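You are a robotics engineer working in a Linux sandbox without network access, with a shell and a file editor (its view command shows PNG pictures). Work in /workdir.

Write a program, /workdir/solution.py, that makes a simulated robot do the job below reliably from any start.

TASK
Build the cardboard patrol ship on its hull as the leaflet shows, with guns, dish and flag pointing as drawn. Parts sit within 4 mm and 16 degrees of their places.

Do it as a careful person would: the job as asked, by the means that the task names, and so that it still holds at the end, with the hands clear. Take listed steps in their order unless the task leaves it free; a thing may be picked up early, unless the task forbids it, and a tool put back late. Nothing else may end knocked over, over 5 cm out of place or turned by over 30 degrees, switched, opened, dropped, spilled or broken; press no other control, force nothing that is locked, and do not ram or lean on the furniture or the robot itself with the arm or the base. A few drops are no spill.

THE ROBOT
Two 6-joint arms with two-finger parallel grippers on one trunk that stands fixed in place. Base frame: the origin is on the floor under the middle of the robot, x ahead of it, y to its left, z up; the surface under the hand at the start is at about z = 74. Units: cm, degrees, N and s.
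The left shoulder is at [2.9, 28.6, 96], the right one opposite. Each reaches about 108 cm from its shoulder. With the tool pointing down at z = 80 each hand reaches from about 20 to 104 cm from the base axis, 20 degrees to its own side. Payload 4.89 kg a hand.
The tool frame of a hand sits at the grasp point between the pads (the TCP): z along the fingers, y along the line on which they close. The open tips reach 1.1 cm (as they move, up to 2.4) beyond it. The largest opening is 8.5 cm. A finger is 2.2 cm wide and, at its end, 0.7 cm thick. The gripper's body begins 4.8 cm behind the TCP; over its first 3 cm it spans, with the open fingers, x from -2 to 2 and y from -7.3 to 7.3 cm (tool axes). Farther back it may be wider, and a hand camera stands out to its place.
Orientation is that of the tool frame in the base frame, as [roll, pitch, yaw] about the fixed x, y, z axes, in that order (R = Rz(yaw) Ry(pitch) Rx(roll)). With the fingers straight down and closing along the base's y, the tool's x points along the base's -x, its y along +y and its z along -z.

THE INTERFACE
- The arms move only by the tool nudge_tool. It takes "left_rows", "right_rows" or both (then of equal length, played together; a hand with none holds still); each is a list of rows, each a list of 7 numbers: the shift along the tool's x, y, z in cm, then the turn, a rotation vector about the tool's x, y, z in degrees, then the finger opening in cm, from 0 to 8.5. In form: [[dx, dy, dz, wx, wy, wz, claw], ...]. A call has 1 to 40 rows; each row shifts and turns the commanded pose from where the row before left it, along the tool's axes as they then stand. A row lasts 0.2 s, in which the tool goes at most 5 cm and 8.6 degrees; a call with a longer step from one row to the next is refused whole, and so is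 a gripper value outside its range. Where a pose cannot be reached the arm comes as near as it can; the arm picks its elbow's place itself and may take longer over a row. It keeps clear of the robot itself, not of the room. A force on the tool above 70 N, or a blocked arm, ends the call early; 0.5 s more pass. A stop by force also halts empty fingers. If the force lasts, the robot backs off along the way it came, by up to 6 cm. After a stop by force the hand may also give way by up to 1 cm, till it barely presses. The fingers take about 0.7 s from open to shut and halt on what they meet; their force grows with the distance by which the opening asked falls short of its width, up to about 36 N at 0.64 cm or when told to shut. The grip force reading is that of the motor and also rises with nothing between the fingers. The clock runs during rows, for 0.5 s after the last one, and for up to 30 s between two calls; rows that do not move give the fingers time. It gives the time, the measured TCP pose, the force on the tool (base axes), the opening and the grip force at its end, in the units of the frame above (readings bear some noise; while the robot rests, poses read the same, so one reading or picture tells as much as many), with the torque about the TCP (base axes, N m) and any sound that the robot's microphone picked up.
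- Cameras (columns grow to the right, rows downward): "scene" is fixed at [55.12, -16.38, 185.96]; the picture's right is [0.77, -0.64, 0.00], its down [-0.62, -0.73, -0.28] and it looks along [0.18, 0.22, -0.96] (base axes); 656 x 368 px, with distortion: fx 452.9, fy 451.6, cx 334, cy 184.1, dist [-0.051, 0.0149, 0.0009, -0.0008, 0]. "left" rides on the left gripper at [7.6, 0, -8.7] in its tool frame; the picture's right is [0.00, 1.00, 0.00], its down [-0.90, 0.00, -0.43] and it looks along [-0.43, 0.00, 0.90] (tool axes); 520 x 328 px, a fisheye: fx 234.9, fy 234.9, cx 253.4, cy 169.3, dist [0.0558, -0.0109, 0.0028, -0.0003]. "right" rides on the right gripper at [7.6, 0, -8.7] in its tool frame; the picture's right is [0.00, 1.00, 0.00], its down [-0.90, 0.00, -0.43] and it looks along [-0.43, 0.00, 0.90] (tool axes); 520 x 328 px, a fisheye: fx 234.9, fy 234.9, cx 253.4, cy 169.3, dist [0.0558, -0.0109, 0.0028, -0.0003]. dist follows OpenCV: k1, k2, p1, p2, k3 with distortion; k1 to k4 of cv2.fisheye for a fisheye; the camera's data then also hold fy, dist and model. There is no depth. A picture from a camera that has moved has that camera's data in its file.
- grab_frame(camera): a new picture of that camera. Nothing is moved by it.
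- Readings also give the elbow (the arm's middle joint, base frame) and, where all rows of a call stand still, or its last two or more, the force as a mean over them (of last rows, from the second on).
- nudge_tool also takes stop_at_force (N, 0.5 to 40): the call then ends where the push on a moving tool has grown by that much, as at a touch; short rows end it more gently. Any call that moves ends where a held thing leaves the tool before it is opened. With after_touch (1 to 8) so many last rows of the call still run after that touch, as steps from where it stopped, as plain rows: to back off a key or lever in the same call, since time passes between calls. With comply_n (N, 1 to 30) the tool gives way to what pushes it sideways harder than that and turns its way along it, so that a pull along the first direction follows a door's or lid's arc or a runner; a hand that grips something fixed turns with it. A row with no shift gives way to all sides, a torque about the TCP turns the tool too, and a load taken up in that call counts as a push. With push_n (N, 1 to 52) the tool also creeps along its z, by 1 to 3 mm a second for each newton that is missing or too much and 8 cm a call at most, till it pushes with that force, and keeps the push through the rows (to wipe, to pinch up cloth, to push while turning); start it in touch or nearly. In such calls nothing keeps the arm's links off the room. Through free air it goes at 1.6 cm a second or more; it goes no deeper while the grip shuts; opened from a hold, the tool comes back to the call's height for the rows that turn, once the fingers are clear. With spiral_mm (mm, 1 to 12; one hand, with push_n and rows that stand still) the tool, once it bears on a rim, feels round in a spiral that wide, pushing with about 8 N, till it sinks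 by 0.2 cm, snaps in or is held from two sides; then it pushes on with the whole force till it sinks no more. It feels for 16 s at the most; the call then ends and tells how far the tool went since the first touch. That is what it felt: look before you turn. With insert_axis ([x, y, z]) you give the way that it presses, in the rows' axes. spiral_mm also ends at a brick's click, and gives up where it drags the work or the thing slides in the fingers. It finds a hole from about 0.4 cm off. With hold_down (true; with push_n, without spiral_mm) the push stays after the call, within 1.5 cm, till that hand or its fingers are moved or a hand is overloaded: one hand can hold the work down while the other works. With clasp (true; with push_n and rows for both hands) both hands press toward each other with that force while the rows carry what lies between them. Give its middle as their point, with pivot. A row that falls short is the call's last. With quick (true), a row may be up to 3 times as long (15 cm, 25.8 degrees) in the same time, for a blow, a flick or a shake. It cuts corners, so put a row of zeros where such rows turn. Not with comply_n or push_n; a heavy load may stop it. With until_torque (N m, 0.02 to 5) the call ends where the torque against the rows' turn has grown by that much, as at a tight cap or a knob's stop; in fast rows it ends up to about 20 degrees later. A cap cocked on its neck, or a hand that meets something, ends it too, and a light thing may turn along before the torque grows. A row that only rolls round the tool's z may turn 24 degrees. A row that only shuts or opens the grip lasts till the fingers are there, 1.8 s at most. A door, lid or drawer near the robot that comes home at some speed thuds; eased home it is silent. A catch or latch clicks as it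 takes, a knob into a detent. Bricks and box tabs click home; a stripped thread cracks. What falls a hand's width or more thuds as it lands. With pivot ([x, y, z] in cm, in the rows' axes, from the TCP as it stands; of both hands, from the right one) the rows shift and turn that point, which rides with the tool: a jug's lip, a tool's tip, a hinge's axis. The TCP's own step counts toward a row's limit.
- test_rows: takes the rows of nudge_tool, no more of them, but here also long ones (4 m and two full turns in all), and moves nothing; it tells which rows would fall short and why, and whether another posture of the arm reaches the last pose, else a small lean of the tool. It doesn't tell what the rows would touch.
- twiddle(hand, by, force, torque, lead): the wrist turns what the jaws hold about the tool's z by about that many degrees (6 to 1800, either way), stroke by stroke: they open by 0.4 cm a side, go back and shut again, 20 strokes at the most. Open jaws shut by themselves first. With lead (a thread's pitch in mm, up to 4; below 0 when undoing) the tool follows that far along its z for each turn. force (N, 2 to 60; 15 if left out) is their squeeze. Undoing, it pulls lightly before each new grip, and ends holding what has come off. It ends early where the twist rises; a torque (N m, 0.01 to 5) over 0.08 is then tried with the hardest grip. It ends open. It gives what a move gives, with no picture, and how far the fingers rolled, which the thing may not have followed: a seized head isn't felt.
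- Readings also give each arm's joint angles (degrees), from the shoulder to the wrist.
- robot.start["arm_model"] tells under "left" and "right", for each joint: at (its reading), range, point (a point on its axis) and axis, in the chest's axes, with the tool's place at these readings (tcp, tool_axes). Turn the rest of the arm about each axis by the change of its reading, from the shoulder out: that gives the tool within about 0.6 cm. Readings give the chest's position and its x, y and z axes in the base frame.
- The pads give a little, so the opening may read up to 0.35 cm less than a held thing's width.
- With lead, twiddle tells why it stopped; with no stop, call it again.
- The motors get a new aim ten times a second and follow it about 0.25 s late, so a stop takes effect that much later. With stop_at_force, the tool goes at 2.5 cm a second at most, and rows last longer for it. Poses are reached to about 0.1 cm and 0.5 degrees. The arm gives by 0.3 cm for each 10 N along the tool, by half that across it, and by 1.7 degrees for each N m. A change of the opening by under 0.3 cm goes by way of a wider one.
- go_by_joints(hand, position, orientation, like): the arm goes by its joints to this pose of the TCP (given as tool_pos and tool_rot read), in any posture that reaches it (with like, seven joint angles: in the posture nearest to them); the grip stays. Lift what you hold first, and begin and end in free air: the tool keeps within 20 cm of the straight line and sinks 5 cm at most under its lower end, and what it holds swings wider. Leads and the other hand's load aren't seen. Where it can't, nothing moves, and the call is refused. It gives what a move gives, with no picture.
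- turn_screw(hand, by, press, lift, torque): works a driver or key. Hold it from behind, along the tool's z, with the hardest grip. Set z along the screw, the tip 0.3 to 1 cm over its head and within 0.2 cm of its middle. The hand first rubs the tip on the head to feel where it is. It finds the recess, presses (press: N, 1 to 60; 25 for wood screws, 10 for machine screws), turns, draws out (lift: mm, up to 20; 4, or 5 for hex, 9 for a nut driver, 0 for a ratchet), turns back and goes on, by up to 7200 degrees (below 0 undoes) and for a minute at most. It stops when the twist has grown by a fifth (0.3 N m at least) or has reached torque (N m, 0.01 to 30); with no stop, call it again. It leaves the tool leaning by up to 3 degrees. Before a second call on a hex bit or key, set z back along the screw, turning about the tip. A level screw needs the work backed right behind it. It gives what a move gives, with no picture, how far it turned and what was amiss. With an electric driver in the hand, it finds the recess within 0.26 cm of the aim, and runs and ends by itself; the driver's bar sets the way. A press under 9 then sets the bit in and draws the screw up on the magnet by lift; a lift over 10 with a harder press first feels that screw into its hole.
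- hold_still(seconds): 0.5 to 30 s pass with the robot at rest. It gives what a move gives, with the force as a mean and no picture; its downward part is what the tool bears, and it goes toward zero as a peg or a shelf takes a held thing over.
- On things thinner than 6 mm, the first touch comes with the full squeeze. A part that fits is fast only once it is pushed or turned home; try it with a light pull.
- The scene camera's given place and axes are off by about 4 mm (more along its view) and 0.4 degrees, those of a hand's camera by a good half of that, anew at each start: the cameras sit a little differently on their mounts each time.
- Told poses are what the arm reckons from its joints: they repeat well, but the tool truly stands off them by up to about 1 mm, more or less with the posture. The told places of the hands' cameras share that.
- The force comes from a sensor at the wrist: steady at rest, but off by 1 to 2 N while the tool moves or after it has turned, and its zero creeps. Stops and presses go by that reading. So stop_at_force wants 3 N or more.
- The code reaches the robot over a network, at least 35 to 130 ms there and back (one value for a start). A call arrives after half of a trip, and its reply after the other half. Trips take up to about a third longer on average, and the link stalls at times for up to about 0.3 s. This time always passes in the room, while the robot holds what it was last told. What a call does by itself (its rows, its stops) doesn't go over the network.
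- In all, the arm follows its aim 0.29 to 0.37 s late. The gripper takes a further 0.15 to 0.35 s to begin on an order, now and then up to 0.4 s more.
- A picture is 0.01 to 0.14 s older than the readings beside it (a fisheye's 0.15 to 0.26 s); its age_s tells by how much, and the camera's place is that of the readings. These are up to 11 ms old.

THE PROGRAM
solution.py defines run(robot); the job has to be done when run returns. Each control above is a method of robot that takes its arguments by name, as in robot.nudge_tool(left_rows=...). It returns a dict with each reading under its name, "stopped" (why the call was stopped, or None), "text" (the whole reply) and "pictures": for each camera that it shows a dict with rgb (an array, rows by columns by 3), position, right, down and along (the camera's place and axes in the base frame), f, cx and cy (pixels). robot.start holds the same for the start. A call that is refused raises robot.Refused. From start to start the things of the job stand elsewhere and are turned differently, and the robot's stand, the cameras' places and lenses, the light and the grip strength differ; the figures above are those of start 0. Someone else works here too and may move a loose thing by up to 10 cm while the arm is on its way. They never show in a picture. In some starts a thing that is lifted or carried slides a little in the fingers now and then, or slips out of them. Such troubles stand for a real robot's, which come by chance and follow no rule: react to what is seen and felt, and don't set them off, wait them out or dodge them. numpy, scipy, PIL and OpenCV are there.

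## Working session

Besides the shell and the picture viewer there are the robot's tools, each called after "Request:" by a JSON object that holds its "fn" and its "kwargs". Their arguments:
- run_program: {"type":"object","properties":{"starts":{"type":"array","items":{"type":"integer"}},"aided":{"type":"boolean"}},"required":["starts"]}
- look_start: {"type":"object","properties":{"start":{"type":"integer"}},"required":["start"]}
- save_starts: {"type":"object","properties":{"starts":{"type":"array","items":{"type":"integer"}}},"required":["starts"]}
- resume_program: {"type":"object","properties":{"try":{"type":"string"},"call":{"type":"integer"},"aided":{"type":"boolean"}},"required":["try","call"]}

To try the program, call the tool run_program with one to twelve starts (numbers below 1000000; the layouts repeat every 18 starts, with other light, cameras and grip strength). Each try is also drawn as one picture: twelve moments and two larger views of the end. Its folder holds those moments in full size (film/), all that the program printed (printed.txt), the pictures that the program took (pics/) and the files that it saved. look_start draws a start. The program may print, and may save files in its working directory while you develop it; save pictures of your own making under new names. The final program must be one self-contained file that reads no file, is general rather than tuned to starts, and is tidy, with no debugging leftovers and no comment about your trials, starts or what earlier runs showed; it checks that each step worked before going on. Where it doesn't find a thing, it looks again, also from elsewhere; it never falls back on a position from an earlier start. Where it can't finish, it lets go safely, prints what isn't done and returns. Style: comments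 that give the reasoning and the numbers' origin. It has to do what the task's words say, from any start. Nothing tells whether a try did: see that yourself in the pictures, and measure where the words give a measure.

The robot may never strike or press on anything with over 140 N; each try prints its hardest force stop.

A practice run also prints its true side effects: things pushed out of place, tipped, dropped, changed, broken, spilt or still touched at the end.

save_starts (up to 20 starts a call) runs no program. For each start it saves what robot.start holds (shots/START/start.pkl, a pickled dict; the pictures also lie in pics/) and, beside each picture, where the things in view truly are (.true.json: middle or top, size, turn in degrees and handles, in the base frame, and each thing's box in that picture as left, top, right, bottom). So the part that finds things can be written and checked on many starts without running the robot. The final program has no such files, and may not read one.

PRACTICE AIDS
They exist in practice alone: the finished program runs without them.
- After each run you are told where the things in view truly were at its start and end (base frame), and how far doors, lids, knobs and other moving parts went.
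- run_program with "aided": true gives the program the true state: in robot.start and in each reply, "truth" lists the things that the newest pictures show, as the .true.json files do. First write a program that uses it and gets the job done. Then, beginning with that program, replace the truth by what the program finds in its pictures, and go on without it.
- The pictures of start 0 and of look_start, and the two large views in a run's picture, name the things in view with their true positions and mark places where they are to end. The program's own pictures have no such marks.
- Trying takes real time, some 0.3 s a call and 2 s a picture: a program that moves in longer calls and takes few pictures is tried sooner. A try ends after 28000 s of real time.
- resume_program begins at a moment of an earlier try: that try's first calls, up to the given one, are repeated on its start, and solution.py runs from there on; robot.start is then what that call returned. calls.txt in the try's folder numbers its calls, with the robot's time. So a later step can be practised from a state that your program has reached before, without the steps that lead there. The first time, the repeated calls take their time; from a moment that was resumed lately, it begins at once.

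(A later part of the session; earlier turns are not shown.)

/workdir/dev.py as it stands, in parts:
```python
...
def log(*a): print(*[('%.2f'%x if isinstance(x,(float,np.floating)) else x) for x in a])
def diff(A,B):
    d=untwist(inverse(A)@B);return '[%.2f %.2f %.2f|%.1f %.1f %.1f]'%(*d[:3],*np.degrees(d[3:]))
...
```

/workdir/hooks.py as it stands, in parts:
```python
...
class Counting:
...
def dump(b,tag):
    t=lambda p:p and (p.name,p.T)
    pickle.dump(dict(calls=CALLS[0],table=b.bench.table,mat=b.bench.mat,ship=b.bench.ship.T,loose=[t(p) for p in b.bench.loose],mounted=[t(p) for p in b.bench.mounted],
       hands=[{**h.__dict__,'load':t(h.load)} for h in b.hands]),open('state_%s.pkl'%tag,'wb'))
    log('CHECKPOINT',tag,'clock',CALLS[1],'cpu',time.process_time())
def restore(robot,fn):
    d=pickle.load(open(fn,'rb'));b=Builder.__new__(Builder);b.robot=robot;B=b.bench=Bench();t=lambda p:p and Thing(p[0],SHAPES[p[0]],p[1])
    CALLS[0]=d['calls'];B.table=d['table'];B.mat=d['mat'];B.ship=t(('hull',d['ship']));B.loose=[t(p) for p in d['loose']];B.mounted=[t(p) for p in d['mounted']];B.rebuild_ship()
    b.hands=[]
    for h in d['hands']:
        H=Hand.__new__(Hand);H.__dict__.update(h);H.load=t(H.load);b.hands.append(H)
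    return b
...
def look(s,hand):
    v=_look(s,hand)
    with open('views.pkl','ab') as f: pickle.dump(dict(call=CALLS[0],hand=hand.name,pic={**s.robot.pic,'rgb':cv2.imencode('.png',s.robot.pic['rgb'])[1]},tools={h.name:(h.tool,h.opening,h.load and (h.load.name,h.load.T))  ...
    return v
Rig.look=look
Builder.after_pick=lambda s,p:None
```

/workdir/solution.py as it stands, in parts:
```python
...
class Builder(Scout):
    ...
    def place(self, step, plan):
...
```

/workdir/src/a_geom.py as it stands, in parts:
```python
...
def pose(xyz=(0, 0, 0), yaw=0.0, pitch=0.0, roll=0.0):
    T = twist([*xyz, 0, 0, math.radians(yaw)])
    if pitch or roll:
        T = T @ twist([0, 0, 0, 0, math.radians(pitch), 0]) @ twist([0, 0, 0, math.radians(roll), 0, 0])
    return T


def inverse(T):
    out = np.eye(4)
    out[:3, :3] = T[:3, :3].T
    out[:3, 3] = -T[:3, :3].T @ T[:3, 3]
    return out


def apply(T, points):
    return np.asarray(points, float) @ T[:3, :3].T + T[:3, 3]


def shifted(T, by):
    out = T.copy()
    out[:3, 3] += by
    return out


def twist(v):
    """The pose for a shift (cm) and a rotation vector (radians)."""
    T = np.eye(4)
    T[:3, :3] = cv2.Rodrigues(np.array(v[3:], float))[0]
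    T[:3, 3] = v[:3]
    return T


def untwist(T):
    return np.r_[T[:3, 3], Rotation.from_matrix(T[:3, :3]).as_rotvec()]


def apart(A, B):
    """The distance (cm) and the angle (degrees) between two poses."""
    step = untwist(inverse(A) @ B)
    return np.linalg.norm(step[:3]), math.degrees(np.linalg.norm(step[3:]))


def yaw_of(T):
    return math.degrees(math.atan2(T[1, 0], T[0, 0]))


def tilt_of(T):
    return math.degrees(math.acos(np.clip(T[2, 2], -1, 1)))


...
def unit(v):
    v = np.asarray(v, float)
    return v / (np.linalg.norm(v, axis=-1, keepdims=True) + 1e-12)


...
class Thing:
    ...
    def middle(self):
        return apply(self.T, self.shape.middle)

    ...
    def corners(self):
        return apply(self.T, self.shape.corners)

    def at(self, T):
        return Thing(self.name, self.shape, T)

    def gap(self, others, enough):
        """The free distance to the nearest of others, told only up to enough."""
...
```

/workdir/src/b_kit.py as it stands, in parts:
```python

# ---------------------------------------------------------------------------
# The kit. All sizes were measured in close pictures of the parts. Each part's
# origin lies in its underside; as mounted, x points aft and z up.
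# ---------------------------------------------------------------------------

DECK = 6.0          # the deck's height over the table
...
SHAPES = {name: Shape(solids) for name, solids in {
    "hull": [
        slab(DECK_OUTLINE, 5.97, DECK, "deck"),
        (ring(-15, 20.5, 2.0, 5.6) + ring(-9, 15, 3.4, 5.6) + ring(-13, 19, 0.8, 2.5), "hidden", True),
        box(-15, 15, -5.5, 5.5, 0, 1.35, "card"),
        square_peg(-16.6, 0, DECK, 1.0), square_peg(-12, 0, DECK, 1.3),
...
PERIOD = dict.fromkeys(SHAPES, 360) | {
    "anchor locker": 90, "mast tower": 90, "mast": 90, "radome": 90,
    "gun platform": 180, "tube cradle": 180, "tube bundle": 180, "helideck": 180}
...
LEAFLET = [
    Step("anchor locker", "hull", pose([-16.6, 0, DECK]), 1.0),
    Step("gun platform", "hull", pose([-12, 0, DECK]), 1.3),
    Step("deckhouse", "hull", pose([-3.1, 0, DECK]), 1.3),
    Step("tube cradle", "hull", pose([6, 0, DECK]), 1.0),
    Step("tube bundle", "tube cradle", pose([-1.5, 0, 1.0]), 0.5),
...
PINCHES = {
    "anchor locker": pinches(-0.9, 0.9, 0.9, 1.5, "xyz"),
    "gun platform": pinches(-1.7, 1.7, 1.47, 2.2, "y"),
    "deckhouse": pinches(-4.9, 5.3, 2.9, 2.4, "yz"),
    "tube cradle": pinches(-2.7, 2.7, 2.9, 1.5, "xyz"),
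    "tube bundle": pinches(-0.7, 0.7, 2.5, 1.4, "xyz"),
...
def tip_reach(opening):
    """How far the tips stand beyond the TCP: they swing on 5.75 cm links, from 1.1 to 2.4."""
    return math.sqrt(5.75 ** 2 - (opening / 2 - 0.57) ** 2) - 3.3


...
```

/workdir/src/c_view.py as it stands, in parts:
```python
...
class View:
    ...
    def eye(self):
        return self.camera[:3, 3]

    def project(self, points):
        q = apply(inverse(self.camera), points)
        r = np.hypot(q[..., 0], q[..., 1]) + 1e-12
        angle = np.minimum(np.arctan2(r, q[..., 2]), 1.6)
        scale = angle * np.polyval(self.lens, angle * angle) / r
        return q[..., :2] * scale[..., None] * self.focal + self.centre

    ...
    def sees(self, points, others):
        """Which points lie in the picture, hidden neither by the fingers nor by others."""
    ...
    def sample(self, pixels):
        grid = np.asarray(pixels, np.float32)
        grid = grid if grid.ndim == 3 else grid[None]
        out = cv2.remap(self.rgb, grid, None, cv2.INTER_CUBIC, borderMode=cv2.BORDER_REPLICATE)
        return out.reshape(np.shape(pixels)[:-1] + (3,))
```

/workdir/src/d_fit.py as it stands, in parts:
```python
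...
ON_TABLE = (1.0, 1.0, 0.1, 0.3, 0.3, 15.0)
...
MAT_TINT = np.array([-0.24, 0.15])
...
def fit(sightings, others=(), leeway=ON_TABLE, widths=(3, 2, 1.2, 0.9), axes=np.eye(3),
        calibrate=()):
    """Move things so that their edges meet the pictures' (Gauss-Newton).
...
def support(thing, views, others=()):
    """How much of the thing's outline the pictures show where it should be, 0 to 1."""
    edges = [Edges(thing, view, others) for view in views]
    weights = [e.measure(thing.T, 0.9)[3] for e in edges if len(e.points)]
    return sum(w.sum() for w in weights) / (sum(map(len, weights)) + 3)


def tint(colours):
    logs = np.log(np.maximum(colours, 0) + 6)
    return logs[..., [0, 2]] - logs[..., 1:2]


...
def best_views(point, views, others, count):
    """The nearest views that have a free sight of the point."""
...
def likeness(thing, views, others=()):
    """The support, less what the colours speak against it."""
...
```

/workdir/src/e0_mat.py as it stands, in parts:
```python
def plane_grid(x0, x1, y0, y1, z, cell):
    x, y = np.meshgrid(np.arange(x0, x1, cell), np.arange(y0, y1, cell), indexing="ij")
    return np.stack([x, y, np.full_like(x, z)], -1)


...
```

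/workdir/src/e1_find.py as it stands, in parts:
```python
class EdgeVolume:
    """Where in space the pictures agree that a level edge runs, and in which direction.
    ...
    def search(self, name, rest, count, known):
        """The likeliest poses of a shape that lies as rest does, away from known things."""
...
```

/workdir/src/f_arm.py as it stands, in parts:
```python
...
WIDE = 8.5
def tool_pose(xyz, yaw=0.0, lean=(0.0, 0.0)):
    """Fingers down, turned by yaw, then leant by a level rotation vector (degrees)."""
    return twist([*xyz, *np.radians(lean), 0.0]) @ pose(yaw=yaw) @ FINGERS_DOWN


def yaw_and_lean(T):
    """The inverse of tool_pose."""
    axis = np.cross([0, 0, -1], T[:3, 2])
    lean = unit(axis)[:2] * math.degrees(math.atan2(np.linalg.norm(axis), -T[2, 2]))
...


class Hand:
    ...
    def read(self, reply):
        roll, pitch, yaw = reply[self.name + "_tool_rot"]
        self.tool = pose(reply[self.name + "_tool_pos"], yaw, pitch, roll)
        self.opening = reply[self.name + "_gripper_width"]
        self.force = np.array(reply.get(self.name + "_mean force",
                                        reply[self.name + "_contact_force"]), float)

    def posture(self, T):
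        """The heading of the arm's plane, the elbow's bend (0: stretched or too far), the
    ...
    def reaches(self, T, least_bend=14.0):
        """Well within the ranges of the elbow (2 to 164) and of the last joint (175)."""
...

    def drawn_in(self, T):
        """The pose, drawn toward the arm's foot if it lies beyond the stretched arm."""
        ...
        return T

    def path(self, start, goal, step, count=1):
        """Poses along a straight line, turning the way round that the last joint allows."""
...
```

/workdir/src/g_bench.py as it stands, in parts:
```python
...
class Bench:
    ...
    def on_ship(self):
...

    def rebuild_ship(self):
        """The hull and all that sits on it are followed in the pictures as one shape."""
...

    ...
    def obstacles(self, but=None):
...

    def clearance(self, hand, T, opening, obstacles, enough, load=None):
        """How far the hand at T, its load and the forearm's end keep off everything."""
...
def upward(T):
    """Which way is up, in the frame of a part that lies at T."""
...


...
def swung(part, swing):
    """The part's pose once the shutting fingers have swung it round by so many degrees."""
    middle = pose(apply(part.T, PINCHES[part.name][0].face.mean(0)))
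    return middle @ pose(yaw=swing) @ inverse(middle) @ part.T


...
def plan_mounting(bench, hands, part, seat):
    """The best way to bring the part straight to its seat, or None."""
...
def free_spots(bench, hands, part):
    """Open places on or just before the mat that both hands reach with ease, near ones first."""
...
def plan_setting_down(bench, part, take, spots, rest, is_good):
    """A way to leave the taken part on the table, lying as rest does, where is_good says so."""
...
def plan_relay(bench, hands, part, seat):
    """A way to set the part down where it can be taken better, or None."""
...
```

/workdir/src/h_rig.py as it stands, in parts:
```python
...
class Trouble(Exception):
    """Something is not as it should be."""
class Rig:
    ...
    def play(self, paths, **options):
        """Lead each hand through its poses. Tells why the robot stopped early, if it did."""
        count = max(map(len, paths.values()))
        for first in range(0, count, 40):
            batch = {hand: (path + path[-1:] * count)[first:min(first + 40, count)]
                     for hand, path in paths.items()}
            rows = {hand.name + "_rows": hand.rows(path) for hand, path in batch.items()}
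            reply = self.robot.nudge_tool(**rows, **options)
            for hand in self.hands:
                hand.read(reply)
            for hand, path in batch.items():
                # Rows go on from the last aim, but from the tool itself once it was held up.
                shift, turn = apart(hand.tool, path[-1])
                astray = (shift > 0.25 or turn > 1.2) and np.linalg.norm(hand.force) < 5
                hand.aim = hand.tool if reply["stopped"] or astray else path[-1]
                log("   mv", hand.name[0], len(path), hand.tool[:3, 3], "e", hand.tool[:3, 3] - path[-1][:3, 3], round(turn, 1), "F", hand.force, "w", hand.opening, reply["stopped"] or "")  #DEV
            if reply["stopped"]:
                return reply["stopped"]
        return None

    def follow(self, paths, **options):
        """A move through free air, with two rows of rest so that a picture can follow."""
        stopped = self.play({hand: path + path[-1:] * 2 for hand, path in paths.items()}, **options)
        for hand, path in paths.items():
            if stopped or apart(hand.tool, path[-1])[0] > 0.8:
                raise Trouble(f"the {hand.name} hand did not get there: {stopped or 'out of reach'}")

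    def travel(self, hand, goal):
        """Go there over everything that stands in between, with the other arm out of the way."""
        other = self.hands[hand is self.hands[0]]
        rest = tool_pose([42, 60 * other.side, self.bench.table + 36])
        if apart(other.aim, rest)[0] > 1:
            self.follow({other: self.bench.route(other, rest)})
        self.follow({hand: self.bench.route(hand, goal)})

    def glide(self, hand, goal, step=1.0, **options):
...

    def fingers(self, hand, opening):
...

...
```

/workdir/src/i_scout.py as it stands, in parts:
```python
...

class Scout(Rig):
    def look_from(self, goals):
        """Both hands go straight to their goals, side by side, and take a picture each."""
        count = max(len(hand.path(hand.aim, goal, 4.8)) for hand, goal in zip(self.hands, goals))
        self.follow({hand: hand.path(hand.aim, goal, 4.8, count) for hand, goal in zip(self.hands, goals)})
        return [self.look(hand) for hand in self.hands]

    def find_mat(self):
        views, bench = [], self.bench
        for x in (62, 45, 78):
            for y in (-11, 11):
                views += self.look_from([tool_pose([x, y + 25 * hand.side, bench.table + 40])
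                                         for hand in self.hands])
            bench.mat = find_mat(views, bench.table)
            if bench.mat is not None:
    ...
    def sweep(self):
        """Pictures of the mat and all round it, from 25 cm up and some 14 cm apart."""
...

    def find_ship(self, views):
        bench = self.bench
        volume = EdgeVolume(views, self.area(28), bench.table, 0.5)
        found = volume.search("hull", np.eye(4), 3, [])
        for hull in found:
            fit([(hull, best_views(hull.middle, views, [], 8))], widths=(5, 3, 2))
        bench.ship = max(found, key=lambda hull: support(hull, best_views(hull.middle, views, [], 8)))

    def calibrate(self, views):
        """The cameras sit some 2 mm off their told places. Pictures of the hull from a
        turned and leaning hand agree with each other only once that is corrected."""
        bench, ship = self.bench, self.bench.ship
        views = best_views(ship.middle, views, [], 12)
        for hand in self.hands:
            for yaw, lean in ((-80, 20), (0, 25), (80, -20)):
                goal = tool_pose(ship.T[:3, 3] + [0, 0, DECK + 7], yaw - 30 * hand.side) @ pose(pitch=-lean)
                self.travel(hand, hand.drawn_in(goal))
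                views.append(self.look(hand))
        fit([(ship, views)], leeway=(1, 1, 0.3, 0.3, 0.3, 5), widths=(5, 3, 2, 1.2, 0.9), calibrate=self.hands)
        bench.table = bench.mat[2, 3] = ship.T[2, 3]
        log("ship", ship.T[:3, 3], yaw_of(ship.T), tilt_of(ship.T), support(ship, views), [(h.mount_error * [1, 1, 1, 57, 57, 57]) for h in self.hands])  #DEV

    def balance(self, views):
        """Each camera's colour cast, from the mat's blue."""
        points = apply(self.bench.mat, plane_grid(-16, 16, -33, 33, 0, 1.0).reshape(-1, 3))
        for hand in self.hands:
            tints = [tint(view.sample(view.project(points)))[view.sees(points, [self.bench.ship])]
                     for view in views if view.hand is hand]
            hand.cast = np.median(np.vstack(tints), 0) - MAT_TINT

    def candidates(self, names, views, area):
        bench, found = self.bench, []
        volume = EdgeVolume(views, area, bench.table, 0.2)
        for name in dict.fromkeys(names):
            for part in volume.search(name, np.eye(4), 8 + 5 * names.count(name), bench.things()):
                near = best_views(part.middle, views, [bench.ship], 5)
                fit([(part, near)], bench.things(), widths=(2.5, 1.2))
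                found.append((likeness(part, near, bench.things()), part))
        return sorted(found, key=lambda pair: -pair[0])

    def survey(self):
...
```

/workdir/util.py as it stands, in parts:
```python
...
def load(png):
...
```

```bash
cd /workdir; python - <<'E'
s=open('src/d_fit.py').read()
s=s.replace('''def tint(colours):''','''def refit(thing, views, others, leeway=ON_TABLE, spread=0.3):
    """Fit from nine starts, since a single fit can catch on an edge beside the right one."""
    others = [other for other in others if other is not thing]
    tries = [thing.at(shifted(thing.T, [x, y, 0]))
             for x, y in itertools.product((0, -spread, spread), repeat=2)]
    for attempt in tries:
        fit([(attempt, views)], others, leeway, (3, 1.6, 1))
    thing.T = max(tries, key=lambda attempt: support(attempt, views, others)).T


def tint(colours):''')
open('src/d_fit.py','w').write(s)

s=open('src/h_rig.py').read()
a=s.index("                # Rows go on from");b=s.index("                log(")
s=s[:a]+'''                # Rows go on from the last aim, but from the tool itself after a stop.
                hand.aim = hand.tool if reply["stopped"] else path[-1]
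'''+s[b:].replace("round(turn, 1)","apart(hand.tool, path[-1])[1]").replace('"F", hand.force,','"F", hand.force, "M", hand.moment,')
a=s.index("        for hand, path in paths.items():\n            if stopped");b=s.index("    def travel")
s=s[:a]+'''        for hand in paths:
            # Tools end 0.05 cm and 0.3 degrees off at random, so my record of the aim takes
            # over only a share of a small miss. A large one means that the record was wrong.
            miss = untwist(inverse(hand.aim) @ hand.tool)
            shift, turn = apart(hand.aim, hand.tool)
            hand.aim = hand.aim @ twist(miss * np.repeat([1 if shift > 0.2 else 0.4,
                                                          1 if turn > 0.9 else 0.2], 3))
            stopped = stopped or ("out of reach" if shift > 1.2 else None)
        if stopped:
            raise Trouble(f"a move ended early: {stopped}")

'''+s[b:]
open('src/h_rig.py','w').write(s)

s=open('src/f_arm.py').read()
s=s.replace('''reply[self.name + "_contact_force"]), float)
''','''reply[self.name + "_contact_force"]), float)
        self.moment = 100 * np.array(reply[self.name + "_moment"], float)      # N cm
''')
open('src/f_arm.py','w').write(s)

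s=open('src/b_kit.py').read()
s=s.replace('''

# ---------------------------------------------------------------------------
# The hand,''','''

def centre_of(name):
    """The middle of a part's body, which is near enough its centre of mass."""
    return PINCHES[name][0].face.mean(0)


@functools.cache
def rests(name):
    """The poses in which a part can lie on the plane z = 0; the upright one first."""
    planes = ConvexHull(SHAPES[name].corners).equations
    downs, heights = planes[:, :3], -planes @ np.r_[centre_of(name), 1]
    found, known = [np.eye(4)], [np.array([0, 0, -1.0])]
    for k in np.argsort(heights):
        # A face bears the part if the plumb line from the centre leaves through no other.
        if (heights[k] * downs @ downs[k] - heights).max() < 1e-3 and max(known @ downs[k]) < 0.9:
            turns = range(0, 360, 10 if name == "radome" else PERIOD[name])
            known += [apply(pose(yaw=turn), downs[k]) for turn in turns]
            T = twist([0, 0, 0, *Rotation.align_vectors([0, 0, -1], downs[k])[0].as_rotvec()])
            found.append(shifted(T, [0, 0, heights[k]] - apply(T, centre_of(name))))
    return found


# ---------------------------------------------------------------------------
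# The hand,''')
open('src/b_kit.py','w').write(s)
s=open('src/g_bench.py').read()
s=s.replace("PINCHES[part.name][0].face.mean(0)","centre_of(part.name)")
open('src/g_bench.py','w').write(s)

s=open('src/i_scout.py').read()
a=s.index("    def find_ship")
s=s[:a]+'''    def find_ship(self, views):
        bench = self.bench
        found = EdgeVolume(views, self.area(28), bench.table, 0.5).search("hull", np.eye(4), 3, [])
        for hull in found:
            fit([(hull, best_views(hull.middle, views, [], 8))], leeway=(1, 1, 1, 0.1, 0.1, 5),
                widths=(5, 3, 2))
        return max(found, key=lambda hull: support(hull, best_views(hull.middle, views, [], 8)))

    def balance(self, views):
        """Each camera's colour cast, from the mat's blue."""
        points = apply(self.bench.mat, plane_grid(-16, 16, -33, 33, 0, 1.0).reshape(-1, 3))
        for hand in self.hands:
            tints = [tint(view.sample(view.project(points)))[view.sees(points, [self.bench.ship])]
                     for view in views if view.hand is hand]
            hand.cast = np.median(np.vstack(tints), 0) - MAT_TINT

    def calibrate(self, hand, views):
        """A camera sits some 2 mm off its told place. Pictures from a hand that has turned
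        agree with each other only once that is corrected. The two arms differ from each
        other by up to 2 mm as well, so each is fitted to its own copy of the things."""
        bench, turned = self.bench, []
        above = bench.ship.T[:3, 3] + [0, 0, DECK + 7]
        for yaw in (-110, 0, 110):
            self.travel(hand, tool_pose(above, hand.posture(tool_pose(above))[0] + yaw))
            turned.append(self.look(hand))
        things = [thing.at(pose([*thing.T[:2, 3], bench.table], yaw_of(thing.T)))
                  for thing in bench.things() if np.linalg.norm(thing.middle - above) < 30]
        views = [view for view in views if view.hand is hand]
        fit([(thing, best_views(thing.middle, views, [], 4) + turned) for thing in things], things,
            (1, 1, 0.1, 0.1, 0.1, 5), (5, 3, 2, 1.2, 0.9), calibrate=[hand])
        log("cal", hand.name, hand.mount_error * [1, 1, 1, 57, 57, 57], things[0].T[:3, 3], support(things[0], turned))  #DEV

    def candidates(self, names, views, area, tumbled=False):
        """(score, part) for all that looks like one of the named parts, best first."""
        bench, found = self.bench, []
        volume = EdgeVolume(views, area, bench.table, 0.2)
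        for name in dict.fromkeys(names):
            for rest in rests(name) if tumbled else rests(name)[:1]:
                for part in volume.search(name, rest, 8 + 5 * names.count(name), bench.things()):
                    near = best_views(part.middle, views, [bench.ship], 8)
                    near = [view for view in near if view.hand is near[0].hand][:4]
                    fit([(part, near)], bench.things(), widths=(2.5, 1.2))
                    doubt = sum(0.1 for old in self.refuted if old.name == name
                                and np.linalg.norm(old.middle - part.middle) < 1)
                    found.append((likeness(part, near, bench.things()) - doubt, part))
        return sorted(found, key=lambda pair: -pair[0])

    def survey(self):
        bench = self.bench
        high = self.find_mat()
        views = self.sweep()
        bench.ship = self.find_ship(high + views)
        if abs(bench.ship.T[2, 3] - bench.table) > 0.5:     # more than the cameras can be off
            bench.table = bench.mat[2, 3] = bench.ship.T[2, 3]
        bench.ship.T[2, 3] = bench.table
        fit([(bench.ship, views)], leeway=(1, 1, 0.01, 0.1, 0.1, 5), widths=(5, 3, 2, 1.2),
            calibrate=self.hands)
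        self.balance(views)
        names = [step.name for step in LEAFLET]
        for score, part in self.candidates(names, views, self.area(15)):
            if score > 0.45 and part.name in names and part.gap(bench.loose, 0.1) > 0:
                names.remove(part.name)
                bench.loose.append(part)
                log("found", part.name, round(score, 2), part.middle, round(yaw_of(part.T)))  #DEV
        for hand in self.hands:
            self.calibrate(hand, views)

    def look_around(self, point):
        """Five pictures from above the point and from 9 cm to each side of it."""
        bench, views = self.bench, []
        hand = self.hands[bool(point[1] < 0)]
        hand.asked = WIDE
        for x, y in ((-7, -7), (-7, 7), (0, 0), (7, 7), (7, -7)):
            for height in range(13, 40, 2):
                goal = hand.drawn_in(tool_pose([max(point[0] + x + 5, 36), point[1] + y, bench.table + height]))
                if bench.clearance(hand, goal, WIDE, bench.obstacles(), 2.5) >= 2.5:
                    self.travel(hand, goal)
                    views.append(self.look(hand))
                    break
        return views

    def seek(self, name):
        """Look for a part round where it was last, and failing that over the whole table."""
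        point = self.last_seen.pop(name, None)
        for near in (True, False) if point is not None else (False,):
            if near:
                views, area = self.look_around(point), tuple(np.repeat(point[:2], 2) + [-20, 20, -20, 20])
            else:
                views, area = self.sweep(), self.area(20)
            found = self.candidates([name], views, area, tumbled=True)
            log("SEEK", name, near, [(round(s, 2), p.middle, round(tilt_of(p.T))) for s, p in found[:4]])  #DEV
            for score, part in found:
                if score > 0.5 and part.gap(self.bench.loose, 0.1) > -0.1:
                    self.bench.loose.append(part)
                    return part
        raise Trouble("it is nowhere to be seen")

    def lose(self, part, why):
        """Strike a part from what is known, so that it is looked for anew."""
        if part in self.bench.loose:
            self.bench.loose.remove(part)
        self.last_seen[part.name] = part.middle
        self.refuted.append(part)
        raise Trouble(why)
'''
s=s.replace('''class Scout(Rig):
''','''class Scout(Rig):
    def __init__(self, robot):
        super().__init__(robot)
        self.last_seen = {}     # where a part of each name went missing
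        self.refuted = []       # finds that a closer look did not bear out

''')
open('src/i_scout.py','w').write(s)
s=open('hooks.py').read()
s=s.replace("b.hands=[]\n","b.hands=[];b.last_seen={};b.refuted=[]\n").replace("Builder.after_pick=lambda s,p:None\n","""_mount=Builder.mount
def mount(s,step):
    dump(s,len(s.bench.mounted));_mount(s,step)
Builder.mount=mount
_run=run
RESUME=None
def run(robot):
    global Builder
    robot=Counting(robot)
    if RESUME:
        b=restore(robot,RESUME);b.survey=lambda:None;Builder=lambda r:b
    _run(robot)
    print('\\n'*3000)
""")
open('hooks.py','w').write(s)
E
cat > src/j_build.py <<'E'


# ---------------------------------------------------------------------------
# Building
# ---------------------------------------------------------------------------


class Builder(Scout):
    def overhead(self, hand, T, height):
        """A pose near T from which the camera looks straight down on where the tips will be."""
        aside = (T - T @ hand.mount)[:3, 3] * [1, 1, 0]
        for share in (1.0, 0.6, 0.3):
            P = shifted(T, share * aside + [0, 0, height])
            if hand.reaches(P) and self.bench.clearance(
                    hand, P, hand.asked, self.bench.obstacles(), 1.2, hand.load) >= 1.2:
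                return P
        return hand.drawn_in(shifted(T, [0, 0, height + 2]))

    def pick(self, part, take):
        """Come down on the part in three stages, looking at it after each, and grip it."""
        bench, hand, grip = self.bench, take.hand, take.grip
        hand.asked, views = take.opening, []

        def tool_at(height):
            return shifted(swung(part, take.swing) @ grip.T, [0, 0, height])

        def confirm(least):
            views.append(self.look(hand))
            was = part.T  #DEV
            refit(part, views, bench.things(), (1, 1, 0.1 if views[1:] else 0.01, 0.1, 0.1, 15))
            log("  see", diff(was, part.T), likeness(part, views[-1:], bench.things()), support(part, views[-1:], bench.things()), part.T[2, 3])  #DEV
            if likeness(part, views[-1:], bench.things()) < least:
                self.lose(part, "it is not where it was")

        # The nearer the hand, the deeper the part lies in its shade.
        self.travel(hand, self.overhead(hand, tool_at(0), 7.5))
        confirm(0.5)
        self.travel(hand, tool_at(np.ptp(part.corners[:, 2]) + 1))
        confirm(0.35)
        self.glide(hand, tool_at(0), 0.5, stop_at_force=8)
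        confirm(0.2)
        self.fingers(hand, grip.width - 0.9)
        if abs(hand.opening - grip.width) > 0.3:
            self.fingers(hand, take.opening)
            self.lose(part, "the fingers did not shut on it")
        # The pads turn the part square to them and bring it to their middle.
        held = inverse(hand.tool) @ swung(part, take.swing)
        pinch = pose([0, 0, tip_reach(grip.width)])
        off = untwist(inverse(pinch) @ held @ grip.T @ pinch) * [1, 0, 1, 0, 1, 0]
        hand.load = part.at(pinch @ twist(off) @ inverse(pinch) @ inverse(grip.T))
        log("  shut", diff(held, hand.load.T), "dw", hand.opening - grip.width)  #DEV
        bench.loose.remove(part)

    def look_with_load(self, hand):
        """A picture past the held part, after checking in it that the part has not slid."""
        view = self.look(hand)
        held = hand.load.at(hand.tool @ hand.load.T)
        seen = held.at(held.T)
        fit([(seen, [view])], (), (0.2, 0.1, 0.2, 0.3, 5, 0.3), (4, 2, 1.2, 0.9), hand.tool[:3, :3])
        shift = np.abs(view.project(seen.corners) - view.project(held.corners)).mean(0)
        log("  load", (seen.middle - held.middle) @ hand.tool[:3, :3], apart(seen.T, held.T)[1], "sup", support(held, [view]), support(seen, [view]), "px", shift)  #DEV
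        if hand.opening < hand.asked + 0.4:
            raise Trouble("it has slipped out of the fingers")
        if shift[1] > 1.8 or support(seen, [view]) < 0.3:
            raise Trouble("it has slid in the fingers")
        view.covers.append(seen)
        return view

    def lay(self, plan):
        """Set the held part down on the table."""
        hand = plan.take.hand
        down = plan.goal @ inverse(hand.load.T)
        self.travel(hand, shifted(down, [0, 0, 1.5]))
        self.play({hand: hand.path(hand.aim, down, 0.15)}, stop_at_force=4)
        self.bench.loose.append(self.let_go(hand, plan.opening).at(plan.goal))

    def let_go(self, hand, opening):
        part = hand.load.at(hand.tool @ hand.load.T)
        self.fingers(hand, opening)
        hand.load = None
        self.glide(hand, shifted(hand.aim, [0, 0, np.ptp(part.corners[:, 2]) + 1.5]))
        return part

    def follow_ship(self, views):
        """The hull stands loose, and each arm has it a little elsewhere."""
        bench, ship = self.bench, self.bench.ship
        was = ship.T = pose(ship.T[:3, 3], yaw_of(ship.T))
        fit([(ship, views)], bench.loose, (1, 1, 0.1, 0.02, 0.02, 5), (5, 3, 1.5, 0.9))
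        log("  ship", diff(was, ship.T), ship.T[:3, 3], support(ship, views[-1:], bench.loose))  #DEV

    def parent(self, step):
        ship = self.bench.ship
        return next((part for part in self.bench.on_ship() if part.name == step.parent), ship)

    def sight_seat(self, hand, step, views):
        views.append(self.look_with_load(hand))
        self.follow_ship(views)
        parent = self.parent(step)
        if parent is not self.bench.ship and views[1:]:
            was = parent.T  #DEV
            fit([(parent, views)], [self.bench.ship], (0.05, 0.05, 0.05, 0.02, 0.02, 1), (1.5, 0.9))
            log("  parent", diff(was, parent.T), support(parent, views, [self.bench.ship]))  #DEV
        return parent.T @ step.seat

    def probe(self, hand, T, depth):
        """Lower the part just past the taper of its peg, toward the tool pose T.

        The arm gives, so a miss presses with 10 N at most. Gives None if the part went
        on freely, else the way to which it wants to go (zero: nothing tells).
        """
        above, below = (shifted(T, [0, 0, depth + z]) for z in (0.25, -0.4))
        for _ in range(2):
            self.glide(hand, above, 0.5)
            if np.linalg.norm((hand.tool - above)[:2, 3]) < 0.08:
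                break
        force, moment = hand.force, hand.moment
        self.play({hand: hand.path(hand.aim, below, 0.15) + [below] * 2})
        force, moment = hand.force - force, hand.moment - moment
        log("  PROBE", (hand.tool - below)[:3, 3], "F", force, "M", moment)  #DEV
        if force[2] < 2.5:
            return None
        if hand.load.name == "tube bundle":
            # Its flat ends meet the slot's rim squarely; the torque tells which end does.
            lever = np.cross(force, moment) / (force @ force) * [1, 1, 0]
            if np.linalg.norm(lever) > 1.2:
                along = (T @ hand.load.T)[:3, 1]
                return -along * np.sign(along @ lever)
        on_taper = hand.tool[2, 3] - below[2, 3] < 0.34 and np.hypot(*force[:2]) > 0.25 * force[2]
        return unit(force * [1, 1, 0]) * on_taper

    def insert(self, step, plan):
        bench, hand, views = self.bench, plan.take.hand, []
        seat = self.parent(step).T @ step.seat
        turn = inverse(seat) @ plan.goal
        hold = turn @ inverse(hand.load.T)
        self.travel(hand, self.overhead(hand, seat @ hold, 6.0))
        seat = self.sight_seat(hand, step, views)
        self.travel(hand, shifted(seat @ hold, [0, 0, step.depth + 1]))
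        # A peg's taper leads in from 0.18 cm off, so the tries are 0.2 cm apart.
        for x, y in ((0, 0), (0, 0), (0.2, 0), (-0.2, 0), (0, 0.2), (0, -0.2)):
            seat = self.sight_seat(hand, step, views)
            T = shifted(seat @ hold, apply(pose(yaw=yaw_and_lean(hand.aim)[0]), [x, y, 0]))
            for _ in range(4):
                way = self.probe(hand, T, step.depth)
                if way is None or not way.any():
                    break
                T = shifted(T, 0.08 * way)
            if way is None:
                break
            self.glide(hand, shifted(T, [0, 0, step.depth + 1]))
            views = []
        else:
            raise Trouble("it does not go on")
        self.play({hand: hand.path(hand.aim, shifted(T, [0, 0, 0.05]), 0.2)}, stop_at_force=6)
        log("  DOWN", (hand.tool - T)[:3, 3], hand.force)  #DEV
        part = self.let_go(hand, plan.opening).at(self.parent(step).T @ step.seat @ turn)
        views = [self.look(hand)]
        bench.mounted.append(part.at(inverse(bench.ship.T) @ part.T))
        bench.rebuild_ship()
        self.follow_ship(views)
        part = bench.on_ship()[-1]
        was = part.T
        before = support(part, views, bench.on_ship()[:-1])
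        fit([(part, views)], bench.on_ship()[:-1], (0.1, 0.1, 0.1, 1, 1, 5), (3, 2, 1.2, 0.9))
        log("  SEATED", diff(was @ inverse(turn), part.T @ inverse(turn)), before, support(part, views, bench.on_ship()[:-1]))  #DEV

    def recover(self, plan):
        """Get the hand clear, and set down what it still holds."""
        bench, hand = self.bench, plan.take.hand
        if hand.load:
            self.play({hand: [hand.aim] * 3})
            held = hand.load.at(hand.tool @ hand.load.T)
            if hand.opening < hand.asked + 0.4:
                self.last_seen[held.name], hand.load = held.middle, None
            else:
                spots = free_spots(bench, self.hands, held)
                self.lay(plan_setting_down(bench, held, plan.take, spots, np.eye(4), lambda goal: True))
        self.glide(hand, hand.drawn_in(shifted(hand.aim, [0, 0, 5])))

    def mount(self, step):
        bench = self.bench
        for _ in range(8):
            plan = None
            try:
                seat = self.parent(step).T @ step.seat
                parts = [part for part in bench.loose if part.name == step.name] or [self.seek(step.name)]
                part = min(parts, key=lambda p: np.linalg.norm(p.middle - seat[:3, 3]))
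                direct = plan_mounting(bench, self.hands, part, seat)
                plan = direct or plan_relay(bench, self.hands, part, seat)
                if not plan:
                    break
                log("STEP", step.name, "direct" if direct else "RELAY", plan.take.hand.name, "lean", 180 - tilt_of(plan.take.grip.T), "swing", plan.take.swing, "w", plan.take.grip.width, "cost", plan.cost)  #DEV
                self.pick(part, plan.take)
                if direct:
                    return self.insert(step, plan)
                self.lay(plan)
            except Trouble as trouble:
                print(f"{step.name}: {trouble}")
                log("TROUBLE", trouble)  #DEV
                if plan:
                    self.recover(plan)
        raise Trouble(f"the {step.name} could not be mounted")


def run(robot):
    builder = Builder(robot)
    builder.survey()
    for step in LEAFLET[len(builder.bench.mounted):]:
        builder.mount(step)
    for hand in builder.hands:
        builder.travel(hand, tool_pose([42, 60 * hand.side, 110]))
E
./mk.sh hooks.py; python - <<'E'
from dev import *
for n in PINCHES: print(n,[(tuple(np.round(upward(T),1)+0)) for T in rests(n)[1:]].__repr__().replace('np.float64',''))
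E
```

```text
anchor locker [((0.0), (0.0), (-1.0)), ((-1.0), (0.0), (0.0))]
gun platform [((0.0), (1.0), (-0.1)), ((1.0), (0.0), (-0.2)), ((0.0), (0.6), (-0.8)), ((0.6), (0.0), (-0.8)), ((0.0), (0.0), (-1.0))]
deckhouse [((0.0), (-0.2), (-1.0)), ((0.0), (0.4), (-0.9)), ((0.0), (1.0), (0.0)), ((0.0), (-1.0), (0.0)), ((-1.0), (0.0), (0.0))]
tube cradle [((0.0), (0.0), (-1.0)), ((-1.0), (0.0), (0.0)), ((0.0), (-1.0), (0.0))]
tube bundle [((1.0), (0.0), (0.0)), ((0.0), (0.0), (-1.0)), ((0.0), (1.0), (0.0))]
helideck [((0.0), (0.0), (-1.0)), ((0.0), (1.0), (0.0)), ((1.0), (0.0), (0.0))]
hangar [((0.9), (0.0), (-0.4)), ((0.6), (0.0), (-0.8)), ((-1.0), (0.0), (0.0)), ((-0.6), (0.0), (-0.8)), ((0.0), (-1.0), (0.0)), ((0.0), (1.0), (0.0))]
bridge [((0.0), (0.5), (-0.9)), ((0.0), (-0.5), (-0.9)), ((0.0), (1.0), (0.0)), ((0.0), (-1.0), (0.0)), ((0.1), (0.0), (-1.0)), ((-1.0), (0.0), (0.0)), ((-0.7), (0.0), (-0.7)), ((0.8), (0.6), (0.0)), ((0.8), (-0.6), (0.0)), ((1.0), (0.0), (0.0))]
small gun [((0.0), (1.0), (0.0)), ((-1.0), (0.0), (0.0)), ((0.0), (-1.0), (0.0)), ((0.0), (0.0), (-1.0))]
main gun [((0.0), (1.0), (0.0)), ((0.0), (-1.0), (0.0)), ((-0.7), (-0.7), (0.0)), ((-1.0), (0.0), (0.0)), ((-0.7), (0.7), (0.0)), ((0.0), (0.0), (-1.0)), ((0.0), (0.8), (-0.6)), ((-0.8), (0.0), (-0.6)), ((0.0), (-0.8), (-0.6)), ((-0.5), (0.5), (-0.6)), ((-0.5), (-0.5), (-0.6))]
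radome [((-0.7), (0.7), (0.0)), ((0.0), (0.0), (-1.0))]
mast tower [((1.0), (0.0), (-0.1)), ((0.0), (0.0), (-1.0))]
mast platform [((-0.2), (0.0), (-1.0)), ((0.0), (-0.6), (-0.8)), ((0.0), (0.6), (-0.8)), ((0.0), (1.0), (0.0)), ((0.0), (-1.0), (0.0)), ((0.7), (0.0), (-0.7)), ((-1.0), (0.0), (0.0)), ((1.0), (0.0), (0.0))]
radar dish [((-1.0), (0.0), (0.0)), ((1.0), (0.0), (0.0)), ((-0.4), (-0.9), (0.0)), ((-0.4), (0.9), (0.0)), ((-0.4), (0.0), (-0.9))]
mast [((0.0), (1.0), (0.0)), ((0.0), (0.0), (-1.0))]
red flag [((0.0), (1.0), (0.0)), ((1.0), (0.0), (0.0)), ((0.0), (-1.0), (0.0)), ((-1.0), (0.0), (0.3)), ((0.0), (0.0), (-1.0))]
```

Request:
{"fn": "run_program", "kwargs": {"starts": [16]}}

```text
start 16: the program ran to its end; ended at 1206 s after 695 calls; force stops 0; side effects: none; picture: runs/011_start16/film.png
truly, at the start (base frame, cm): model hull middle [58.5, -2.0, 77.6], turned -90.0 degrees; deckhouse middle [81.5, 25.8, 75.8], turned 177.0 degrees; bridge middle [69.0, 13.3, 75.9], turned -64.0 degrees; mast tower middle [55.4, 24.6, 77.1], turned 90.0 degrees; mast platform middle [72.9, -30.1, 75.0], turned -12.0 degrees; mast middle [38.3, -9.3, 76.1], turned 94.0 degrees; radar dish middle [58.2, -30.9, 75.6], turned -16.0 degrees; red flag middle [44.8, -8.4, 76.2], turned -112.0 degrees; radome middle [39.7, -14.0, 75.1], turned -76.0 degrees; gun platform middle [45.5, 9.5, 75.6], turned 119.0 degrees; main gun middle [71.0, 29.9, 74.9], turned -4.0 degrees; anchor locker middle [69.8, -10.9, 74.7], turned 96.0 degrees; tube cradle middle [78.2, 11.8, 74.7], turned -79.0 degrees; tube bundle middle [71.0, 3.7, 74.7], turned -157.0 degrees; tube bundle middle [79.3, 4.4, 74.7], turned 79.0 degrees; hangar middle [73.5, -5.0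, 75.8], turned 18.0 degrees
truly, at the end (base frame, cm): model hull middle [58.5, -2.0, 77.6], turned -90.0 degrees; deckhouse middle [58.6, 1.1, 81.8], turned -90.0 degrees; bridge middle [58.6, -0.8, 84.3], turned -90.0 degrees; mast tower middle [58.6, -2.5, 88.1], turned 90.0 degrees; mast platform middle [57.8, -2.5, 90.0], turned 0.0 degrees; mast middle [58.6, -2.5, 92.1], turned 90.0 degrees; radar dish middle [56.2, -2.5, 91.6], turned 0.0 degrees; red flag middle [59.1, -2.5, 95.4], turned 0.0 degrees; radome middle [58.7, 0.7, 86.1], turned -22.0 degrees; gun platform middle [58.6, 10.0, 81.6], turned 90.0 degrees; main gun middle [58.6, 7.8, 83.1], turned 90.0 degrees; anchor locker middle [58.5, 14.6, 80.7], turned 90.0 degrees; tube cradle middle [58.5, -8.0, 80.7], turned -90.0 degrees; tube bundle middle [58.6, -9.5, 81.7], turned -89.0 degrees; tube bundle middle [58.6, -6.5, 81.7], turned 90.0 degrees; hangar middle [58.6, -14.0, 81.8], turned -90.0 degrees
```

```bash
cd /workdir; cat > lg.py <<'E'
import sys,re,glob
from itertools import groupby
def rundir(n):
    return glob.glob('/workdir/runs/%03d_start%s'%(int(n.split('_')[0]),n.split('_')[1] if '_' in n else '*'))
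for d in sorted(rundir(sys.argv[1])):
  print('==',d);o=''
  for l in open(d+'/printed.txt'):
    w=l.split()
    if len(w)<2 or w[1] in('mv','found','shut','DOWN','CHECKPOINT') or not w[0].isdigit() and ':' in l and 'Error' not in l or w[0]=='mat':continue
    n=re.findall(r'-?\d+\.\d*',l)
    if w[1]=='STEP':print(o);o='%s %s'%(w[0],re.sub(r'(direct |lean 0.00 |swing 0 |eft|ight| cost.*)','',' '.join(w[2:])))
    elif w[1]=='see':o+=' s'+n[6][1:]
    elif w[1]=='load':o+=' L%s/%s'%(n[5][1:],n[7][:3])
    elif w[1]=='ship':o+=' h'+n[-1][1:] if float(n[-1])<.55 else ''
    elif w[1]=='parent':o+=' p(%s,%s,%s)'%tuple(n[:3]) if max(abs(float(x)) for x in n[:3])>.06 else ''
    elif w[1]=='PROBE':o+=' P' if float(n[5])<2.5 else ' P[%s F%s,%s,%s]'%tuple(n[2:6])
    elif w[1]=='SEATED':o+=' ok%.2f/%s'%(sum(float(x)**2 for x in n[:3])**.5,n[-1][1:])
    else:o+=' | '+' '.join(w[1:])[:170]
  print(o)
E
python lg.py 11
```

```text
== /workdir/runs/011_start16
 | cal left [ 0.09 -0.05 0.08 0.29 0.17 -0.05] [58.71 -1.99 74. ] 0.73 | cal right [ 0.17 0.03 -0.03 0.18 0.17 0.24] [58.56 -1.96 74.02] 0.75
65 anchor locker l w 1.80 s.87 s.57 s.57 L.67/1.8 | TROUBLE it has slid in the fingers
81 anchor locker l w 1.80 s.88 s.69 s.68 L.77/0.2 L.68/0.1 P ok0.02/.77
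98 gun platform l w 2.94 s.71 s.78 s.76 L.79/1.3 L.77/1.2 P[0.34 F-0.86,0.97,7.1] L.75/1.3 P[0.15 F-2.4,0.46,3.18] P[0.12 F-0.86,-1.25,3.32] P ok0.02/.79
123 deckhouse l w 5.80 s.83 s.82 s.80 L.83/0.1 L.83/0.1 P[0.32 F-1.59,0.07,6.81] L.83/0.1 P[0.31 F-1.78,-0.09,7.36] L.84/0.1 P[0.37 F-0.97,1.26,7.02] L.83/0.1 P[0.18 F-1.17,1.16,4.06] P[0.11 F-0.81,1.15,3.1] P | extra {'stopped in row 3 (left hand)': "the force on the tool changed by as much as was asked; the commanded pose now lies on the row's line, as far along as the tool got ok0.02/.87
156 tube cradle l w 5.80 s.84 s.82 s.84 L.80/1.9 | TROUBLE it has slid in the fingers | extra {'stopped in row 11 (left hand)': "the force on the tool changed by as much as was asked; the commanded pose now lies on the row's line, as far along as the tool go
171 tube cradle l w 5.80 s.81 s.87 s.86 L.81/2.2 | TROUBLE it has slid in the fingers
186 tube cradle l w 5.80 s.81 s.85 s.84 L.80/2.0 | TROUBLE it has slid in the fingers
201 tube cradle l w 5.80 s.80 s.84 s.85 L.80/2.2 | TROUBLE it has slid in the fingers
216 tube cradle l w 5.80 s.82 s.86 s.85 L.82/2.2 | TROUBLE it has slid in the fingers
231 tube cradle l w 5.80 s.81 s.84 s.86 L.80/1.7 L.80/1.7 P[0.24 F-3.15,0.17,4.35] P[0.17 F-1.24,0.48,4.18] P ok0.03/.84
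252 tube bundle r w 5.00 s.89 s.59 s.64 L.72/1.3 L.86/1.2 P ok0.04/.74
270 tube bundle l w 5.00 s.86 s.67 s.73 L.70/2.8 | TROUBLE it has slid in the fingers | extra {'stopped in row 10 (left hand)': "the force on the tool changed by as much as was asked; the commanded pose now lies on the row's line, as far along as the tool go
286 tube bundle r w 5.00 s.79 s.71 s.67 L.77/0.5 L.86/0.6 P ok0.07/.63
305 helideck r w 7.00 s.91 s.72 s.79 L.76/0.3 L.79/0.0 P ok0.07/.85
322 hangar r w 5.80 s.82 s.82 s.81 L.82/0.1 L.79/0.3 P[0.19 F-1.06,-0.86,3.77] P ok0.11/.78
341 bridge l w 4.60 s.77 s.66 s.63 L.57/0.9 L.57/1.0 P[0.35 F-2.13,0.82,9.05] L.57/1.0 P[0.11 F-1.53,-0.38,3.54] P ok0.09/.75
365 small gun l w 1.40 s.70 s.73 s.74 L.51/2.8 | TROUBLE it has slid in the fingers
380 small gun l w 1.40 s.88 s.65 s.69 L.55/1.6 L.43/1.8 | TROUBLE it has slid in the fingers
397 small gun l w 1.40 s.85 s.68 s.71 L.60/2.5 | TROUBLE it has slid in the fingers
412 small gun l w 1.40 s.87 s.67 s.67 L.50/1.8 | TROUBLE it has slid in the fingers
427 small gun l w 1.40 s.88 s.68 s.69 L.48/2.3 | TROUBLE it has slid in the fingers
442 small gun l w 1.40 s.87 s.67 s.71 L.50/1.2 L.46/1.5 P[0.14 F-3.59,0.2,3.81] P ok0.08/.74
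461 small gun r w 1.40 s.72 s.75 s.69 L.70/1.1 L.56/1.3 P[0.48 F-1.64,-1.02,10.42] L.57/1.1 P[0.44 F-1.85,-1.17,8.39] L.58/1.0 P ok0.06/.72
487 small gun r w 1.40 s.80 s.75 s.71 L.72/0.7 L.65/0.8 P ok0.05/.81
504 small gun r w 1.40 s.85 s.65 s.65 L.71/0.9 L.69/1.2 P ok0.09/.81
521 radome r w 1.80 s.66 s.64 s.65 L.54/2.3 | TROUBLE it has slid in the fingers
536 radome r w 1.80 s.89 s.79 s.64 L.56/1.4 L.69/1.7 P ok0.16/.86
553 main gun l w 2.50 s.90 s.68 s.66 L.68/0.4 L.68/0.5 P[0.13 F-1.68,0.71,3.77] P ok0.07/.60
573 mast tower l w 2.34 s.62 s.71 s.74 L.77/2.1 | TROUBLE it has slid in the fingers
588 mast tower l w 2.34 s.75 s.74 s.75 L.79/1.6 L.77/1.8 | TROUBLE it has slid in the fingers
605 mast tower r w 2.34 s.57 s.61 s.63 L.74/0.4 L.67/0.5 P ok0.11/.55
623 mast platform r w 5.00 s.72 s.72 s.68 L.75/0.8 L.67/0.8 p(0.06,0.09,0.01) P ok0.14/.72
640 radar dish r w 1.40 s.70 s.77 s.78 L.77/0.1 L.75/0.1 p(0.02,0.09,0.05) P ok0.12/.82
657 mast r w 1.40 s.64 s.69 s.69 L.68/0.5 L.67/0.5 p(0.07,0.09,-0.02) P ok0.09/.67
674 red flag r w 1.30 s.56 s.71 s.69 L.58/0.9 L.66/0.8 p(-0.08,0.03,0.06) P ok0.11/.75
```

```bash
cd /workdir; awk '$1>=171 && $1<=186' runs/011_start16/printed.txt | cut -c1-170; awk '$1>=123 && $1<=138' runs/011_start16/printed.txt | cut -c1-170
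```

```text
 171    mv l 7 [43.95  7.51 84.38] e [-0.08  0.02 -0.01] 0.00 F [ 0.1  -0.32 -0.36] M [ 6.  3. -2.] w 6.84 
 171 STEP tube cradle direct left lean 0.00 swing 0 w 5.80 cost 0.76
 172    mv l 7 [44.06 14.91 83.71] e [ 0.06 -0.01 -0.05] 0.33 F [ 0.37 -0.53  0.06] M [11.  5.  1.] w 7.44 
 173   see [0.05 -0.17 0.00|0.0 0.0 0.3] 0.81 0.81 74.00
 174    mv l 8 [44.18  7.59 78.76] e [ 0.01  0.04 -0.01] 0.15 F [-0.1  -0.49  0.04] M [ 2. -6. -1.] w 7.44 
 175   see [-0.00 0.02 0.04|0.0 0.1 -0.0] 0.87 0.87 74.04
 176    mv l 7 [44.17  7.58 76.36] e [0.02 0.03 0.05] 0.21 F [ 0.16  0.21 -0.12] M [1. 2. 0.] w 7.44 
 177   see [-0.00 0.00 -0.02|-0.0 0.0 0.0] 0.86 0.86 74.02
 178    mv l 3 [44.17  7.58 76.36] e [0.01 0.02 0.03] 0.17 F [ 0.17  0.25 -0.11] M [-4.  3.  1.] w 5.81 
 178   shut [-0.00 -0.02 0.00|-0.1 -0.0 -0.1] dw 0.01
 179    mv l 13 [58.73 -0.63 88.38] e [ 0.01 -0.05  0.02] 0.27 F [ 0.89 -0.19 -0.55] M [-6.  5. -1.] w 5.81 
 180   load [-0.14  0.04 -0.01] 0.23 sup 0.23 0.81 px [0.79 2.24]
 180 TROUBLE it has slid in the fingers
 181    mv l 3 [58.73 -0.63 88.38] e [ 0.01 -0.03  0.01] 0.21 F [ 0.42  0.47 -0.76] M [-10.   5.   0.] w 5.81 
 182    mv l 12 [43.98  7.52 77.8 ] e [-0.02 -0.01 -0.04] 0.30 F [ 1.31  0.08 -0.53] M [-8. 15.  1.] w 5.81 
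 183    mv l 10 [43.99  7.54 76.37] e [-0.01  0.01  0.03] 0.30 F [-0.3 -1.  -0.4] M [13. -5. -1.] w 5.81 
 184    mv l 3 [43.99  7.54 76.38] e [-0.01  0.01  0.04] 0.20 F [-0.25 -0.67 -0.39] M [8. 2. 0.] w 6.84 
 185    mv l 6 [44.01  7.5  79.34] e [ 0.01 -0.03 -0.  ] 0.20 F [-0.5  -0.38 -0.42] M [ 0. -6. -1.] w 6.84 
 186    mv l 7 [44.    7.52 84.38] e [-0.    0.    0.04] 0.16 F [-0.69 -0.22 -0.65] M [  5. -13.  -1.] w 6.84 
 186 STEP tube cradle direct left lean 0.00 swing 0 w 5.80 cost 0.76
 123   ship [-0.02 0.01 0.02|-0.0 0.0 0.0] [58.71 -1.96 74.1 ] 0.78
 123   SEATED [0.02 0.00 -0.00|-0.1 -0.3 0.1] 0.78 0.79
 123 CHECKPOINT 2 clock 195.30 cpu 25.11
 123 STEP deckhouse direct left lean 0.00 swing 0 w 5.80 cost 0.85
 124    mv l 17 [85.81 25.51 83.98] e [ 0.03 -0.   -0.01] 0.26 F [ 0.31 -1.42 -0.87] M [7. 2. 0.] w 7.39 
 125   see [-0.18 -0.14 0.00|0.0 -0.0 -0.0] 0.83 0.83 74.03
 126    mv l 6 [81.5  25.88 81.24] e [-0.02  0.02  0.04] 0.03 F [ 0.1  -1.49 -0.96] M [10.  1.  1.] w 7.39 
 127   see [-0.00 -0.01 -0.01|0.0 -0.0 -0.0] 0.82 0.82 74.03
 128    mv l 12 [81.51 25.87 76.56] e [-0.02  0.    0.07] 0.04 F [-0.27  0.24  0.19] M [ 0. -5.  0.] w 7.39 
 129   see [-0.01 -0.01 0.01|0.0 -0.1 -0.0] 0.80 0.80 74.04
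 130    mv l 3 [81.51 25.86 76.57] e [-0.01 -0.01  0.05] 0.20 F [-0.26  0.16  1.22] M [ 7. -3.  1.] w 5.81 
 130   shut [0.00 0.01 -0.00|-0.2 0.0 -0.0] dw 0.01
 131    mv l 21 [58.77  8.32 88.58] e [ 0.04 -0.03 -0.05] 0.33 F [-0.47 -1.64 -1.59] M [10. -4.  0.] w 5.81 
 132   load [-0.    0.05  0.01] 0.23 sup 0.61 0.83 px [1.04 0.13]
 132   ship [-0.01 0.03 -0.03|0.0 -0.0 0.0] [58.74 -1.95 74.07] 0.83
 133    mv l 8 [58.76  0.95 84.89] e [ 0.02  0.03 -0.01] 0.29 F [-0.05 -1.3  -1.74] M [ 8. -3.  2.] w 5.81 
 134   load [-0.    0.05  0.01] 0.17 sup 0.60 0.83 px [1.06 0.1 ]
 134   ship [-0.16 -0.02 -0.01|0.0 0.0 -0.3] [58.72 -1.78 74.06] 0.82
 135    mv l 4 [58.74  1.12 84.12] e [ 0.01  0.03 -0.02] 0.20 F [-0.1  -1.33 -1.1 ] M [10. -8.  0.] w 5.81 
 136    mv l 7 [58.76  1.1  83.81] e [0.03 0.01 0.32] 0.39 F [-1.69 -1.26  5.71] M [36.  1. -5.] w 5.81 
 136   PROBE [0.03 0.01 0.32] F [-1.59  0.07  6.81] M [26.  9. -5.]
 137    mv l 4 [58.72  1.1  84.86] e [-0.01  0.01 -0.03] 0.30 F [ 0.2  -1.44 -1.96] M [8. 3. 0.] w 5.81 
 138   load [-0.    0.05  0.01] 0.18 sup 0.61 0.83 px [1.05 0.1 ]
 138   ship [0.00 -0.03 -0.00|0.0 -0.0 0.2] [58.69 -1.78 74.06] 0.82
```

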